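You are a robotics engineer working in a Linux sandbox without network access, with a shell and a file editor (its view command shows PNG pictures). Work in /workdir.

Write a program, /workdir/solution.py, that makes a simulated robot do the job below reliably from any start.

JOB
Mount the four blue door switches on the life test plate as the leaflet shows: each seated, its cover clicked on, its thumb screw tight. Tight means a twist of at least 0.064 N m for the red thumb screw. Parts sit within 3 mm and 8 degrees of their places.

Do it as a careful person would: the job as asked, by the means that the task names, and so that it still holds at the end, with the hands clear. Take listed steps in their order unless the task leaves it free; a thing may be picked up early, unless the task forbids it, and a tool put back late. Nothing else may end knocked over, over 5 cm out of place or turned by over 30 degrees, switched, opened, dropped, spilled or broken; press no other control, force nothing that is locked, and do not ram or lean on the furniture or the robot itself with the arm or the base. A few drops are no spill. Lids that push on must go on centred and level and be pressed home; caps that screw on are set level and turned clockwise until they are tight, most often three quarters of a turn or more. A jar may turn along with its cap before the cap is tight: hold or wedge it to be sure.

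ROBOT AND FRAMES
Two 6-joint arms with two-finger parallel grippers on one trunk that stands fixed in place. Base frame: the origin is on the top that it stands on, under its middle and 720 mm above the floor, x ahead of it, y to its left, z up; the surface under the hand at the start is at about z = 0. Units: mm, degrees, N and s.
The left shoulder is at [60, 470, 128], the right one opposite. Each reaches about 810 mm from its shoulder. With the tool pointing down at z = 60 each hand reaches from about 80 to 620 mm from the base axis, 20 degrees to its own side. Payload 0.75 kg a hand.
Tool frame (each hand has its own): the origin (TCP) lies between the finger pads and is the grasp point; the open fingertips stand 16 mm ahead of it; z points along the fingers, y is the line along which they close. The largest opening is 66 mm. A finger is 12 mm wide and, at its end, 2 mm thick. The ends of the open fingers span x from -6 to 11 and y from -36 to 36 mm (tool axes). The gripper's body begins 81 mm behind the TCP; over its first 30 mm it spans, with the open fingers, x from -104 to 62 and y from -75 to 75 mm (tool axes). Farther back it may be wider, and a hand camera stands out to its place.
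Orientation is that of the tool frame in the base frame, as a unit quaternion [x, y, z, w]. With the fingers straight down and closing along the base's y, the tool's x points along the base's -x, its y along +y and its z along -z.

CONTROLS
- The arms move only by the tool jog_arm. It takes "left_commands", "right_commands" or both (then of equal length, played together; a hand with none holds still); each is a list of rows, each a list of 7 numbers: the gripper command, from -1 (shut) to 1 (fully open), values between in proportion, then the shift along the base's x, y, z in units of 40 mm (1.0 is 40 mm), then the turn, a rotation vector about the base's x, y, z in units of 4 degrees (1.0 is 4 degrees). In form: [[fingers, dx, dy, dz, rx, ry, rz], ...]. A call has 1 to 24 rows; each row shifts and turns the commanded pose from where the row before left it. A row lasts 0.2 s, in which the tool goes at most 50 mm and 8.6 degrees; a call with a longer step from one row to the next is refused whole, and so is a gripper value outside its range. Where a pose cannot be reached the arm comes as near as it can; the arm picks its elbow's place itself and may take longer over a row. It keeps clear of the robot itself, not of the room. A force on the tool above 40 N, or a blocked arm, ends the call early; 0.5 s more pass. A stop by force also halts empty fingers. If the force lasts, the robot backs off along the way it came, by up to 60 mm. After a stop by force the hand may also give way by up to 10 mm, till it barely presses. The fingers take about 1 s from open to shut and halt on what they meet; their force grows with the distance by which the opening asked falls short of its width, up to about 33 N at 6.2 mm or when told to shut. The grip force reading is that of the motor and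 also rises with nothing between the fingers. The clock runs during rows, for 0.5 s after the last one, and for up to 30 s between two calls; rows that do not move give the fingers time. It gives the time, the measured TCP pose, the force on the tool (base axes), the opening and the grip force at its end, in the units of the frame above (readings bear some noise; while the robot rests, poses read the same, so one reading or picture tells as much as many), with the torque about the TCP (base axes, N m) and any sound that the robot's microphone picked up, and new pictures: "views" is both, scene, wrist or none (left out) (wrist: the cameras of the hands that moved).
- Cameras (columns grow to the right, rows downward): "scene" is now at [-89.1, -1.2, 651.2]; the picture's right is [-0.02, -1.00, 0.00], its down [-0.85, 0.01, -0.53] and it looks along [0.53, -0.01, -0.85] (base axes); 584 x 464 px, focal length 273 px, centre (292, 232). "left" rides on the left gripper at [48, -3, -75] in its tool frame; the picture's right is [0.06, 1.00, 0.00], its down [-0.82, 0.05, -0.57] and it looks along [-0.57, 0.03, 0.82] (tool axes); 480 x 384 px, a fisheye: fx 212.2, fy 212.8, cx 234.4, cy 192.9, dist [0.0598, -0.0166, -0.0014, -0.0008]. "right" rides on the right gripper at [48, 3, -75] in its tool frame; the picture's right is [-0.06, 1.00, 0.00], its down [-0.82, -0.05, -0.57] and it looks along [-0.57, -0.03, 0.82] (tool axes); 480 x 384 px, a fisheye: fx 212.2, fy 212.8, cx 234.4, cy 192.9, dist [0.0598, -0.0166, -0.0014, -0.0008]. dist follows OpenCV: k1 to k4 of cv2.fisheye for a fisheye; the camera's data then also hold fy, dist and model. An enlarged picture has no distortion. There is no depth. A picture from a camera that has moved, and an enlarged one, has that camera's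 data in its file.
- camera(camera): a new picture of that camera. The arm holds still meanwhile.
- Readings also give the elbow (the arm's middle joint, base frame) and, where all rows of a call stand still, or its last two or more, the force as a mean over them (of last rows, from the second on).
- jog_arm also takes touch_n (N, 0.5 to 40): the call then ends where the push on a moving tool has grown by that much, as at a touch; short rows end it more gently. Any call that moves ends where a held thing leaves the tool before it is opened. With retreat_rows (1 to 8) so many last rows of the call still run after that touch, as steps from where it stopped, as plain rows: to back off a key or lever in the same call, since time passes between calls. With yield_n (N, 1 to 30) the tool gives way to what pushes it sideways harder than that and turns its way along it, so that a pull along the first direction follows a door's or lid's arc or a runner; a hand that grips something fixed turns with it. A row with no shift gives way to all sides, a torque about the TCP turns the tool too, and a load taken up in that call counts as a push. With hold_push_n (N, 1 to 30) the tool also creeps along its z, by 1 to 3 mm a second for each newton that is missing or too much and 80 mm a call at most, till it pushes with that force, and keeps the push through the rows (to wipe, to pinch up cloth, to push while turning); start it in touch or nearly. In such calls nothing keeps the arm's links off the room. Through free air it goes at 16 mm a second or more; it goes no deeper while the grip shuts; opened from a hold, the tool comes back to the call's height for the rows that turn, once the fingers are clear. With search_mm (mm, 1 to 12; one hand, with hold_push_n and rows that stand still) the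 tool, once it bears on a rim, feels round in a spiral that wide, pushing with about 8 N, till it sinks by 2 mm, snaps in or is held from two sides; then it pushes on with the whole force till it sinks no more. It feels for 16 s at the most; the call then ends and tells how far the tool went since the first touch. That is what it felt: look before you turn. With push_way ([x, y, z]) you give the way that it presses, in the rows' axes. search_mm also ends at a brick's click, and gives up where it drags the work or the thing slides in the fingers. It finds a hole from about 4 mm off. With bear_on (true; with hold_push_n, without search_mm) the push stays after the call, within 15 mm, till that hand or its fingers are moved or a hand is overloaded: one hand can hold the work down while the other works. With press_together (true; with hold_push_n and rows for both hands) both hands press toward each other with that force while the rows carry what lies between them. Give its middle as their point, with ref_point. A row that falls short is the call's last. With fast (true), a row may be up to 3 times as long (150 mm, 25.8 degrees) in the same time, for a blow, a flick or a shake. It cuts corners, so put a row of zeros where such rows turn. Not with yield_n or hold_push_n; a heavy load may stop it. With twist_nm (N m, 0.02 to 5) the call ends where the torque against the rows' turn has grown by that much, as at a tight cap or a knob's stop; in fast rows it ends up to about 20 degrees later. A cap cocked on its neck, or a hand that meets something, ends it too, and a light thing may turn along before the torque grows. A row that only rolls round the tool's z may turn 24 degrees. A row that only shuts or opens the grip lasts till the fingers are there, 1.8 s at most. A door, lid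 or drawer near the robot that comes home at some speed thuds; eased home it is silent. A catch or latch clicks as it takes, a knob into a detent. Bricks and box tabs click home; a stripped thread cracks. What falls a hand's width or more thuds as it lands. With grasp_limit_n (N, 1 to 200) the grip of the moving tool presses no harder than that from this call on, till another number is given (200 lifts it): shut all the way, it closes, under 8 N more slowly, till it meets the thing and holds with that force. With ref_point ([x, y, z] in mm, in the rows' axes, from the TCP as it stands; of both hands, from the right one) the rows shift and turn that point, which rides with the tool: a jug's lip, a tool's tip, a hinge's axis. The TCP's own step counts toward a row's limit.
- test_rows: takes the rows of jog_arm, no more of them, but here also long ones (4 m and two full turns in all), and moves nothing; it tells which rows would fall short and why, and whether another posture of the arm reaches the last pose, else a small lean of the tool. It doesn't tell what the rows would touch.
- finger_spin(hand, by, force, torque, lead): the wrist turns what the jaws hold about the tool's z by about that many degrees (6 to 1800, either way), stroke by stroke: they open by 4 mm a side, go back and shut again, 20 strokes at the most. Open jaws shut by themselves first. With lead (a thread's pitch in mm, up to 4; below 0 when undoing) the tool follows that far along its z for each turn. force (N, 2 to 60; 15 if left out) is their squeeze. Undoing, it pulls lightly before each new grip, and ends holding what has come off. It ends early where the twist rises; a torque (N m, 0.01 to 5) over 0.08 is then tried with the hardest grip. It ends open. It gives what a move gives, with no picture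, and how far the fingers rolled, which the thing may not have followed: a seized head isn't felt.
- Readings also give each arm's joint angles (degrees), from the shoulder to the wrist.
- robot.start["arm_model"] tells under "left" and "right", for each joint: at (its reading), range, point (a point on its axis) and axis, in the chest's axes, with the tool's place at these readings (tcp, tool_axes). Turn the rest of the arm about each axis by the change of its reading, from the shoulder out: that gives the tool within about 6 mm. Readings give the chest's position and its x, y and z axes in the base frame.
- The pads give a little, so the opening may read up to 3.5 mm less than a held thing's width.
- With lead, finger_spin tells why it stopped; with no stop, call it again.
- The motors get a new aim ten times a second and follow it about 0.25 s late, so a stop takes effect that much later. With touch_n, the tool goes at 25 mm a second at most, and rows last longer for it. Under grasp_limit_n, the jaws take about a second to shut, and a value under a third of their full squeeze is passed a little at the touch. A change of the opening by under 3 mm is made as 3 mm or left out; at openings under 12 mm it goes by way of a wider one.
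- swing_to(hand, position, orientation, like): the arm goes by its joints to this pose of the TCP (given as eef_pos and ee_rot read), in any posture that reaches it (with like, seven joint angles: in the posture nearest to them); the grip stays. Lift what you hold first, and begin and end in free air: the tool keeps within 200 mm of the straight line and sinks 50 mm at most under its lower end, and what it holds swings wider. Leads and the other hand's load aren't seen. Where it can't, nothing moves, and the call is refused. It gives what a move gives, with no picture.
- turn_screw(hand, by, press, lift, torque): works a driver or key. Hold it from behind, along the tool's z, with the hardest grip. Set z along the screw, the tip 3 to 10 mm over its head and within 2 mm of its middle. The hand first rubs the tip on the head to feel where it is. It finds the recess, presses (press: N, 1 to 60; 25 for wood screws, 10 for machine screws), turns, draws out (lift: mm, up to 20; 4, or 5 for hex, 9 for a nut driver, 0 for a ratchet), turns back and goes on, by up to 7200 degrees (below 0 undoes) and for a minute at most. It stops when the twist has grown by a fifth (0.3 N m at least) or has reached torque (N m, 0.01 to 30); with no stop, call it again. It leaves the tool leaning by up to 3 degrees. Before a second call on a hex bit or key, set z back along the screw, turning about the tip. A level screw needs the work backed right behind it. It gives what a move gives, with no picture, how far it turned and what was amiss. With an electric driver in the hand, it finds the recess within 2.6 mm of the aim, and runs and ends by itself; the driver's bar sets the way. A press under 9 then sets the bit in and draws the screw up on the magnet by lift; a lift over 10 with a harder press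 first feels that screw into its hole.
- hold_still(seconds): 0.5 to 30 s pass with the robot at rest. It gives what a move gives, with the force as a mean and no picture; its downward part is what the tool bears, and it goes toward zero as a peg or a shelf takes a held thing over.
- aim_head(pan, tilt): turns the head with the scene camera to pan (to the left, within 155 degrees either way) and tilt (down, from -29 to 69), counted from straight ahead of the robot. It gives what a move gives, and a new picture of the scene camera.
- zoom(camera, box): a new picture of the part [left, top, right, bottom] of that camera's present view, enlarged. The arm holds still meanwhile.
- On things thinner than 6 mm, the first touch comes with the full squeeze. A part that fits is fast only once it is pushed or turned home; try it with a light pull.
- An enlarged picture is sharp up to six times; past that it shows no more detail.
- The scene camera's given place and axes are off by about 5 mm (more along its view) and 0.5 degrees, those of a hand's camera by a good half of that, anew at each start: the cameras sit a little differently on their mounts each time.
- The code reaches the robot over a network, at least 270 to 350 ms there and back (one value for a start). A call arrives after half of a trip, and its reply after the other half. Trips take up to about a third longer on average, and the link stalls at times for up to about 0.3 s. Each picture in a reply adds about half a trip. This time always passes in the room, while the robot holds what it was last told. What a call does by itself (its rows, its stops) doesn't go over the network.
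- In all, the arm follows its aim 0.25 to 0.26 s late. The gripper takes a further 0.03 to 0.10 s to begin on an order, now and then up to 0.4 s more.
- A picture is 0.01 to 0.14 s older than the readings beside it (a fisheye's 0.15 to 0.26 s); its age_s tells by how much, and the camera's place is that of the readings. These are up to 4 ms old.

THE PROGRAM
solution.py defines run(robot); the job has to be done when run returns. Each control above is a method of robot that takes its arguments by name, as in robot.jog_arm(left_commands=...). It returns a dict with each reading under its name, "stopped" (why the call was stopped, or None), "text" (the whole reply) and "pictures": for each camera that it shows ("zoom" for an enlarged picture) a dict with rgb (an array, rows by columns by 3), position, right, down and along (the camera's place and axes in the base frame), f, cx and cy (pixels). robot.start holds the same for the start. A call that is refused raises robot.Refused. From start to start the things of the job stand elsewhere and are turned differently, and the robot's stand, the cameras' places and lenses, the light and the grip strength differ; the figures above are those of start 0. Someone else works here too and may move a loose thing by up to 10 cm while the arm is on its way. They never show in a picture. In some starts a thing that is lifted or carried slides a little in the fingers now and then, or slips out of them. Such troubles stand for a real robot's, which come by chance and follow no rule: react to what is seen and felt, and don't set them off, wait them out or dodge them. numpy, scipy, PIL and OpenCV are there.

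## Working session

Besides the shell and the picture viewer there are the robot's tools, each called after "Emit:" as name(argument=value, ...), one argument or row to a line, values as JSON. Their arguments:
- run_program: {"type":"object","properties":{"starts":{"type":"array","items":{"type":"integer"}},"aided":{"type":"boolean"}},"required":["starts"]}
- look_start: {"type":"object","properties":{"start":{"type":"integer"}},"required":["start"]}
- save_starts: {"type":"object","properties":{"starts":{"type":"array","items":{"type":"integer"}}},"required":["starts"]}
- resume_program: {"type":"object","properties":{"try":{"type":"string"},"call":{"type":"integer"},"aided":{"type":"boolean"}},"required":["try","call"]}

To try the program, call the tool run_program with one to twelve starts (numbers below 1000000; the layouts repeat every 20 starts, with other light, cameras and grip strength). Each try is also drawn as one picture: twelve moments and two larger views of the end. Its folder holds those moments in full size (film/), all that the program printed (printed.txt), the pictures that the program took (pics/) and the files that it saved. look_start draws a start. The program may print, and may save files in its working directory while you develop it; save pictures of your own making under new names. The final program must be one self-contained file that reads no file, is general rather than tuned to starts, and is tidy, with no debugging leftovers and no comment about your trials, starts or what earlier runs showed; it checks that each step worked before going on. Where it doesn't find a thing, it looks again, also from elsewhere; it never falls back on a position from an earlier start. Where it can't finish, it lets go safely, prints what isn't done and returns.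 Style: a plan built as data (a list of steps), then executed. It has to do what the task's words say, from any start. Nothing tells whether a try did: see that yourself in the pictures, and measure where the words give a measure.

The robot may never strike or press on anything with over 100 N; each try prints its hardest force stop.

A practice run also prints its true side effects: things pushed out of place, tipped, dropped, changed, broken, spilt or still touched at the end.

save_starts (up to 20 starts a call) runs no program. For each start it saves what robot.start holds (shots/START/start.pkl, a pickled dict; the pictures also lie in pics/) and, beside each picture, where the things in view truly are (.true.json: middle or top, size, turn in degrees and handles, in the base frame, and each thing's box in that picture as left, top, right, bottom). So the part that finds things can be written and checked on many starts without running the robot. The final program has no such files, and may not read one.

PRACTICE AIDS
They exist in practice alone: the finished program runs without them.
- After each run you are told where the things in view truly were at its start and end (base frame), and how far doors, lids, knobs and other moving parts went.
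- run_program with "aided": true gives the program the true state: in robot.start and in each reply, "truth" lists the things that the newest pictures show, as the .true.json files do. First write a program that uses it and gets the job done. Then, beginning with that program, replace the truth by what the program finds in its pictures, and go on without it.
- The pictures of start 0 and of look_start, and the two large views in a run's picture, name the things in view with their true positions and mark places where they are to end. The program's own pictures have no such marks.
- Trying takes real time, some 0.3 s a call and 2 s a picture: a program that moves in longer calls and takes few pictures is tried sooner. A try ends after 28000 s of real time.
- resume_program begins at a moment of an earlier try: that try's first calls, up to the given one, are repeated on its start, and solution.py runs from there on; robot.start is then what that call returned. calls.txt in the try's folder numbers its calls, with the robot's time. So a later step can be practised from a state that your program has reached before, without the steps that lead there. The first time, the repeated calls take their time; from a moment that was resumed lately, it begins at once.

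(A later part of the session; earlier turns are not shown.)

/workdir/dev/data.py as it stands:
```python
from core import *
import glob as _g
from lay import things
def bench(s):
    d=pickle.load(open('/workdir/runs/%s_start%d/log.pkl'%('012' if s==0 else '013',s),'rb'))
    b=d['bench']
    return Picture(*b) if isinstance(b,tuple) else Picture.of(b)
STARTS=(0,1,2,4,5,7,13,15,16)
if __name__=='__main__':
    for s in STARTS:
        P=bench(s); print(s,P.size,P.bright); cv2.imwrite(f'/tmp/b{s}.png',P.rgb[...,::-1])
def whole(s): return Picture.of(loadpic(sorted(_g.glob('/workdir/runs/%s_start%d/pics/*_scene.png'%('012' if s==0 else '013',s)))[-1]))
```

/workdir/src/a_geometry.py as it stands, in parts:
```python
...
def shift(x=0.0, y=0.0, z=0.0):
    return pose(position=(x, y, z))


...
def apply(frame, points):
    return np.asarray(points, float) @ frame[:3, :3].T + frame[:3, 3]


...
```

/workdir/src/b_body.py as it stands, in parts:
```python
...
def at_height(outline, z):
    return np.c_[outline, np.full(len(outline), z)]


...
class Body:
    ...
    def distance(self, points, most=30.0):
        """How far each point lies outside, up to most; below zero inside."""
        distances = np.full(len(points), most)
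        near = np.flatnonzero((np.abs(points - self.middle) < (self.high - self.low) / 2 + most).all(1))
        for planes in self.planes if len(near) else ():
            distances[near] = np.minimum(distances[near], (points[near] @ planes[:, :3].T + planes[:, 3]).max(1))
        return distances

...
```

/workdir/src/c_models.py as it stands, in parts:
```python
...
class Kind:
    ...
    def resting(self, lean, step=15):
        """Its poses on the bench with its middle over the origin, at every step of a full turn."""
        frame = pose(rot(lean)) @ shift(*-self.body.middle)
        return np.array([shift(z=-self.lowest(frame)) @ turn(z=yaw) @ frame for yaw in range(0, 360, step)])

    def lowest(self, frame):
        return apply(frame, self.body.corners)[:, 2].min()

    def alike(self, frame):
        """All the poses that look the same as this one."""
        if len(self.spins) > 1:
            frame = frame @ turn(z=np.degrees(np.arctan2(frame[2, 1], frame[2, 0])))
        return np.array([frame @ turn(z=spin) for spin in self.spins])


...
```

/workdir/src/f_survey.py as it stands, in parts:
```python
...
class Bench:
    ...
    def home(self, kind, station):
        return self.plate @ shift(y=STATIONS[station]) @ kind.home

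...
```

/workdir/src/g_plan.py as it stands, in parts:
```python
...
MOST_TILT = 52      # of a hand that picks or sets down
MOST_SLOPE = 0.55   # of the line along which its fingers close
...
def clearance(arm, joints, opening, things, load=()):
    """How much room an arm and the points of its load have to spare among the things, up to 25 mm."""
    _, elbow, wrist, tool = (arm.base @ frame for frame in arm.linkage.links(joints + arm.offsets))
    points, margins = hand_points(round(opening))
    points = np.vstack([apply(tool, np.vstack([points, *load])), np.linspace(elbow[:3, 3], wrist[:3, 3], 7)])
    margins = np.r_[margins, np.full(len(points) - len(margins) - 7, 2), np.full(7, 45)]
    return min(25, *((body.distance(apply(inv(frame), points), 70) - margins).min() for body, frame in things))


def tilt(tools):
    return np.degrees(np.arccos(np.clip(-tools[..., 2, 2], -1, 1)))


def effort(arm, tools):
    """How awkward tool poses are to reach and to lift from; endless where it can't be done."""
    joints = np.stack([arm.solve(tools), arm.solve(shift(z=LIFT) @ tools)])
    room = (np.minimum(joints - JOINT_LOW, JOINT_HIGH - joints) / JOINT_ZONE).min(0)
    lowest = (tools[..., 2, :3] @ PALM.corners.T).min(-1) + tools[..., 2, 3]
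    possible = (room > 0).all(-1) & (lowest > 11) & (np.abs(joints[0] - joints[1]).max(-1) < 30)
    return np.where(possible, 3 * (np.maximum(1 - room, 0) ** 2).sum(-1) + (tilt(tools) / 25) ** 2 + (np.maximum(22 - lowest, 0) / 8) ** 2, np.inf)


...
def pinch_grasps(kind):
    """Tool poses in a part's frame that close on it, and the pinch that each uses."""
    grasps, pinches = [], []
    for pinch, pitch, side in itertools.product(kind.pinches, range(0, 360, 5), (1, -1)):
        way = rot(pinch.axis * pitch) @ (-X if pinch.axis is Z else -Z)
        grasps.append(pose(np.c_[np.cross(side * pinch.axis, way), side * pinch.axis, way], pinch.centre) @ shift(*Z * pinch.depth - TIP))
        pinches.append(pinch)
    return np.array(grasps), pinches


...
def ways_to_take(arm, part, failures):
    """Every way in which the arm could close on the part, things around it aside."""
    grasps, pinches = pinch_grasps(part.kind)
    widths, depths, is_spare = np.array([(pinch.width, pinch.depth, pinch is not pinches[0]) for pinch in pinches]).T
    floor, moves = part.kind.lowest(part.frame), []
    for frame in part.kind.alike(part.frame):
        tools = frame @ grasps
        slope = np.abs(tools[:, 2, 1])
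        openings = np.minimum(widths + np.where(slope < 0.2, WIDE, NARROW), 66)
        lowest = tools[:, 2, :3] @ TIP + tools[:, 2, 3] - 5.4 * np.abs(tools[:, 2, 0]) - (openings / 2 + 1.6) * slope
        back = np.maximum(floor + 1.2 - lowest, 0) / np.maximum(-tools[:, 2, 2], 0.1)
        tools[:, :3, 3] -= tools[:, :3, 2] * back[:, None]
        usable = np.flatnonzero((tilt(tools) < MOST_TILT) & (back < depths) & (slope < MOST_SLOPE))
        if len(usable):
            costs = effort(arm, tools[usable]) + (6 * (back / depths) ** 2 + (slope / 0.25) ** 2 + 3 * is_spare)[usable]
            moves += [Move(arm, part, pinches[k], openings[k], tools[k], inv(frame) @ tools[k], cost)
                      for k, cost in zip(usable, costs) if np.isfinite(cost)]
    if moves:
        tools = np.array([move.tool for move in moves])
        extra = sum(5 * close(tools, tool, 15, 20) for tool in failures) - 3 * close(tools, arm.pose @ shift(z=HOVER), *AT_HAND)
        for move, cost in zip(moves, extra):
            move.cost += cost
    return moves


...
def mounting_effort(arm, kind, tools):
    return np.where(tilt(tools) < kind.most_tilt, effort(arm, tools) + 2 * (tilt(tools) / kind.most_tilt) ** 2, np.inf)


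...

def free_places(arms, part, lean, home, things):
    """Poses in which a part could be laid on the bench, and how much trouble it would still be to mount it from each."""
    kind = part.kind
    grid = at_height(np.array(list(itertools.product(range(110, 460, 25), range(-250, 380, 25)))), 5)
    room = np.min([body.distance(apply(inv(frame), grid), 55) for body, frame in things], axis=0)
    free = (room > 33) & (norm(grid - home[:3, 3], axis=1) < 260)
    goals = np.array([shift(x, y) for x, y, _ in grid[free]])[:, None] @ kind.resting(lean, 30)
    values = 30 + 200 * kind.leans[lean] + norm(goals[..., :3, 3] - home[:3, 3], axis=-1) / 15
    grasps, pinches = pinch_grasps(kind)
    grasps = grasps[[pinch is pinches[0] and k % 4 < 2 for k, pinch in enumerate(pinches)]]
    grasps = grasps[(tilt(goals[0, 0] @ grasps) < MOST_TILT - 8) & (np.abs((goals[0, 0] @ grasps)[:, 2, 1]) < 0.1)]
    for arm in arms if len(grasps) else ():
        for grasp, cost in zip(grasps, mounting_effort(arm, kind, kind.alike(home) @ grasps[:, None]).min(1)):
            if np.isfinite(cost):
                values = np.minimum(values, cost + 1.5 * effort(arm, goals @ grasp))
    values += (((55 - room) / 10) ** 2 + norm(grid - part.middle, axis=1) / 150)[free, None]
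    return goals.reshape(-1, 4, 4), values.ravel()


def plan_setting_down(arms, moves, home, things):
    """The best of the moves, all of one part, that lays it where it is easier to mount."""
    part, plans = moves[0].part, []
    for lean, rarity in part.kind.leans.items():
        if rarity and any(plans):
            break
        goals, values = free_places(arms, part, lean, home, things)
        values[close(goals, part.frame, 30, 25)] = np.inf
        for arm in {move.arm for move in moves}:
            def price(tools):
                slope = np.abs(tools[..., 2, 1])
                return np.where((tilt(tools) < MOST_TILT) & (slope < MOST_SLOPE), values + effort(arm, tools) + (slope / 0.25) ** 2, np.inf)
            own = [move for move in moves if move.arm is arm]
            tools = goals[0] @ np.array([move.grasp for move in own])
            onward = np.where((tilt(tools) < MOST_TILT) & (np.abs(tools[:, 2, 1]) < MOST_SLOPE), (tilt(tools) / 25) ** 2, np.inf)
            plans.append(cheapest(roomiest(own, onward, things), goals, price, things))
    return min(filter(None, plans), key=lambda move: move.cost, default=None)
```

```bash
cd /workdir && python3 - <<'EOF'
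import re
p='src/g_plan.py'; s=open(p).read()
s=s.replace('''    return min(25, *((body.distance(apply(inv(frame), points), 70) - margins).min() for body, frame in things))
''','''    spare = np.min([body.distance(apply(inv(frame), points), 70) for body, frame in things], axis=0) - margins
    return min(25, np.maximum(spare, spare / (1 + margins / 10)).min())
''')
s=s.replace('''    for pinch, pitch, side in itertools.product(kind.pinches, range(0, 360, 5), (1, -1)):
''','''    for pinch, pitch, side in itertools.product(kind.pinches, range(0, 360, 5), (1, -1)):
''')
s=s.replace('''    for frame in part.kind.alike(part.frame):
        tools = frame @ grasps
''','''    for spin, frame in enumerate(part.kind.alike(part.frame)):
        tools = frame @ grasps
''')
s=s.replace('''(back < depths) & (slope < MOST_SLOPE))
''','''(back < depths) & (slope < MOST_SLOPE) & ~(is_axial & (spin > 0)))
''')
s=s.replace('''    floor, moves = part.kind.lowest(part.frame), []
''','''    is_axial = np.array([pinch.axis is Z for pinch in pinches])
    floor, moves = part.kind.lowest(part.frame), []
''')
old=s[s.index('def free_places'):s.index('def plan_setting_down')]
new='''def level_enough(tools):
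    return (tilt(tools) < MOST_TILT) & (np.abs(tools[..., 2, 1]) < MOST_SLOPE)


def free_places(arms, part, lean, home, things):
    """Poses in which a part could be laid on the bench, and how much trouble it would still be to mount it from each."""
    kind = part.kind
    grid = at_height(np.array(list(itertools.product(range(110, 460, 25), range(-250, 380, 25)))), 5)
    room = np.min([body.distance(apply(inv(frame), grid), 75) for body, frame in things], axis=0)
    free = (room > 33) & (norm(grid - home[:3, 3], axis=1) < 260)
    goals = np.array([shift(x, y) for x, y, _ in grid[free]])[:, None] @ kind.resting(lean, 30)
    values = 60 + 200 * kind.leans[lean] + norm(goals[..., :3, 3] - home[:3, 3], axis=-1) / 15
    grasps, pinches = pinch_grasps(kind)
    handy = level_enough(goals[0, 0] @ grasps) & (np.abs((goals[0, 0] @ grasps)[:, 2, 1]) < 0.1)
    direct = handy & (tilt(goals[0, 0] @ grasps) < MOST_TILT - 8) & [pinch is pinches[0] and k % 4 < 2 for k, pinch in enumerate(pinches)]
    righting = handy & level_enough(kind.resting(next(iter(kind.leans)))[0] @ grasps) & (kind.leans[lean] > 0)
    for arm in arms:
        onward = mounting_effort(arm, kind, kind.alike(home) @ grasps[:, None]).min(1)
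        for grasp, cost in zip(grasps, np.minimum(np.where(direct, onward, np.inf), np.where(righting, 25, np.inf))):
            if np.isfinite(cost):
                values = np.minimum(values, cost + 1.5 * effort(arm, goals @ grasp))
    wanted_room = 75 if kind.leans[lean] else 55
    values += ((np.maximum(wanted_room - room, 0) / 10) ** 2 + norm(grid - part.middle, axis=1) / 150)[free, None]
    return goals.reshape(-1, 4, 4), values.ravel()


'''
s=s.replace(old,new)
s=s.replace('''                slope = np.abs(tools[..., 2, 1])
                return np.where((tilt(tools) < MOST_TILT) & (slope < MOST_SLOPE), values + effort(arm, tools) + (slope / 0.25) ** 2, np.inf)
''','''                return np.where(level_enough(tools), values + effort(arm, tools) + (tools[..., 2, 1] / 0.25) ** 2, np.inf)
''')
s=s.replace('''np.where((tilt(tools) < MOST_TILT) & (np.abs(tools[:, 2, 1]) < MOST_SLOPE), (tilt(tools) / 25) ** 2, np.inf)''','''np.where(level_enough(tools), (tilt(tools) / 25) ** 2, np.inf)''')
s=s.replace("np.flatnonzero((tilt(tools) < MOST_TILT) & (back < depths) & (slope < MOST_SLOPE) &","np.flatnonzero(level_enough(tools) & (back < depths) &")
# move level_enough up
f='''def level_enough(tools):
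    return (tilt(tools) < MOST_TILT) & (np.abs(tools[..., 2, 1]) < MOST_SLOPE)


'''
s=s.replace(f,'').replace('def effort(arm, tools):',f+'def effort(arm, tools):')
open(p,'w').write(s)
EOF
cd dev && export OMP_NUM_THREADS=1 && (python3 sim_plan.py 4 13 0 1 > /tmp/a.txt 2>&1 & python3 sim_plan.py 15 2 5 7 16 > /tmp/b.txt 2>&1; wait; cat /tmp/a.txt /tmp/b.txt)
```

```text
start 4 survey 7.7 2.6 [0, 0, 0]
   FR l sw(359,278) p1 o61 t1->S(185,325) t0 c36.4 | l sw(185,325) p1 o61 t40->S(185,325) t45 c12.1 | l sw(185,325) p0 o34 t4->M(214,76) t4 c1.1 0.8s
   FL l sw(108,182) p0 o34 t11->S(260,375) t16 c4.5 | l sw(260,375) p0 o34 t23->M(214,128) t4 c1.9 0.6s
   FR r co(132,-154) p0 o39 t9->S(160,-150) t10 c3.3 | r co(160,-150) p0 o39 t0->M(214,76) t0 c2.2 0.7s
   FL r co(77,-23) p1 o66 t27->S(310,-75) t24 c15.2 | l co(310,-75) p0 o39 t10->M(214,128) t10 c2.5 0.5s
   RR r sc(357,28) p0 o30 t26->M(228,-28) t59 c13.9 4.6s
   RL l sc(269,4) p0 o30 t31->M(228,24) t50 c15.7 2.6s
   FR l sc(265,314) p0 o30 t33->M(228,76) t59 c18.2 0.5s
   FL l sc(8,214) p1 o53 t40->S(210,325) t40 c20.0 | l sc(210,325) p0 o37 t35->M(228,128) t54 c8.4 0.7s
  moves 18
start 13 survey 8.2 6.5 [0, 0, 0]
   FL r co(94,-180) p0 o39 t14->S(160,50) t14 c6.0 | l co(160,50) p0 o39 t4->M(264,128) t4 c1.9 0.4s
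   RR l sc(443,342) p0 o30 t33->M(278,-28) t59 c12.7 0.6s
   RL r sc(425,90) p0 o30 t37->M(278,24) t54 c16.1 0.4s
   FR l sc(104,162) p0 o37 t20->S(235,325) t19 c12.2 | l sc(235,325) p0 o37 t45->M(278,76) t45 c7.6 1.1s
   FL l sc(138,119) p0 o37 t9->S(160,150) t10 c11.2 | l sc(160,150) p0 o30 t42->M(278,128) t50 c14.0 3.9s
  moves 15
start 0 survey 8.6 4.3 [0, 0, 0]
   FL l sw(141,187) p0 o34 t1->S(135,200) t30 c1.6 | l sw(135,200) p0 o34 t0->M(314,128) t0 c0.8 0.7s
   FL r co(277,-161) p0 o39 t0->S(210,-100) t0 c2.7 | l co(210,-100) p0 o39 t4->M(314,128) t4 c1.3 0.5s
   FL l sc(210,9) p0 o37 t0->S(185,50) t0 c9.7 | l sc(185,50) p0 o37 t30->M(328,128) t59 c14.5 2.6s
  moves 15
start 1 survey 6.8 2.6 [0, 0, 0]
   FL r sw(363,-11) p0 o34 t9->S(210,0) t15 c2.5 | l sw(210,0) p0 o34 t0->M(314,128) t0 c0.8 2.3s
   FR l co(370,136) p0 o32 t9->M(314,76) t10 c15.9 0.3s
   FL l co(369,60) p1 o66 t6->S(185,100) t4 c4.6 | l co(185,100) p0 o39 t0->M(314,128) t0 c0.0 1.8s
   FR l sc(250,98) p0 o30 t32->M(328,76) t59 c24.7 1.6s
   FL r sc(325,-113) p0 o37 t0->S(310,-125) t0 c9.3 | r sc(310,-125) p0 o37 t39->M(328,128) t50 c16.8 3.1s
  moves 15
start 15 survey 9.8 2.7 [0, 0, 0]
   FL l sw(241,16) p1 o61 t3->S(160,200) t4 c34.3 | l sw(160,200) p1 o61 t39->S(135,200) t45 c9.0 | l sw(135,200) p0 o34 t0->M(314,128) t0 c0.8 1.9s
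   FR r co(106,-52) p0 o39 t24->S(210,50) t25 c5.3 | l co(210,50) p0 o39 t0->M(314,76) t0 c0.0 0.6s
   FL l co(149,95) p1 o66 t5->S(185,100) t4 c3.6 | l co(185,100) p0 o39 t0->M(314,128) t0 c0.0 0.7s
   FL l sc(214,-31) p0 o37 t33->M(328,128) t55 c20.3 1.9s
  moves 16
start 2 survey 8.2 8.9 [0, 0, 0]
   FL r co(147,-41) p0 o39 t10->S(210,0) t9 c2.4 | l co(210,0) p0 o39 t0->M(314,128) t0 c0.0 0.6s
   RL l sc(243,92) p0 o30 t33->M(328,24) t59 c14.3 2.4s
   FR l sc(437,-68) p0 o37 t30->M(328,76) t59 c19.3 3.2s
   FL r sc(154,-174) p0 o37 t4->S(210,-100) t5 c9.9 | r sc(210,-100) p0 o37 t49->M(328,128) t40 c10.4 2.3s
  moves 14
start 5 survey 9.3 3.4 [0, 0, 0]
   FR l sw(370,172) p0 o34 t3->S(385,250) t25 c2.0 | l sw(385,250) p0 o34 t0->M(214,76) t0 c0.8 1.1s
   FL l sw(44,109) p1 o61 t38->S(260,350) t40 c11.0 | l sw(260,350) p0 o34 t0->M(214,128) t0 c0.8 0.3s
   FL l co(83,-5) p1 o66 t30->S(260,350) t30 c20.4 | l co(260,350) p0 o39 t0->M(214,128) t0 c0.0 0.3s
   RL l sc(148,-29) p0 o30 t31->M(228,24) t54 c23.4 1.7s
   FR r sc(99,-149) p0 o37 t19->S(210,-150) t20 c11.2 | r sc(210,-150) p0 o37 t40->M(228,76) t50 c10.5 2.1s
   FL r sc(285,11) p0 o30 t4->S(310,-100) t4 c16.0 | r sc(310,-100) p0 o37 t49->M(228,128) t40 c8.4 7.1s
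  moves 17
start 7 survey 7.7 4.6 [0, 0, 0]
   FL l sw(111,106) p1 o61 t19->S(160,125) t19 c4.6 | l sw(160,125) p0 o34 t0->M(314,228) t0 c0.8 0.9s
   FR r co(452,-169) p0 o39 t0->S(260,-50) t0 c1.5 | l co(260,-50) p0 o39 t0->M(314,176) t0 c0.0 0.6s
   FL r co(344,-129) p0 o32 t3->S(285,-25) t4 c2.9 | l co(285,-25) p0 o39 t0->M(314,228) t0 c0.0 0.7s
   FR l sc(347,13) p0 o30 t33->M(328,176) t59 c19.4 1.3s
   FL l sc(258,193) p0 o37 t18->S(185,200) t10 c10.6 | l sc(185,200) p0 o37 t30->M(328,228) t59 c17.0 2.2s
  moves 16
start 16 survey 6.6 4.0 [0, 0, 0]
   FL r co(107,-3) p0 o39 t19->S(160,100) t20 c6.8 | l co(160,100) p0 o39 t4->M(264,178) t4 c0.6 0.5s
   RL l sc(280,234) p0 o30 t42->M(278,74) t50 c12.5 2.4s
   FR l sc(88,314) p0 o30 t15->S(135,249) t4 c12.2 | l sc(135,249) p0 o37 t30->M(278,126) t59 c10.2 3.8s
   FL l sc(321,138) p1 o46 t10->S(160,200) t10 c18.1 | l sc(160,200) p0 o30 t37->M(278,178) t54 c13.6 7.2s
  moves 15
```

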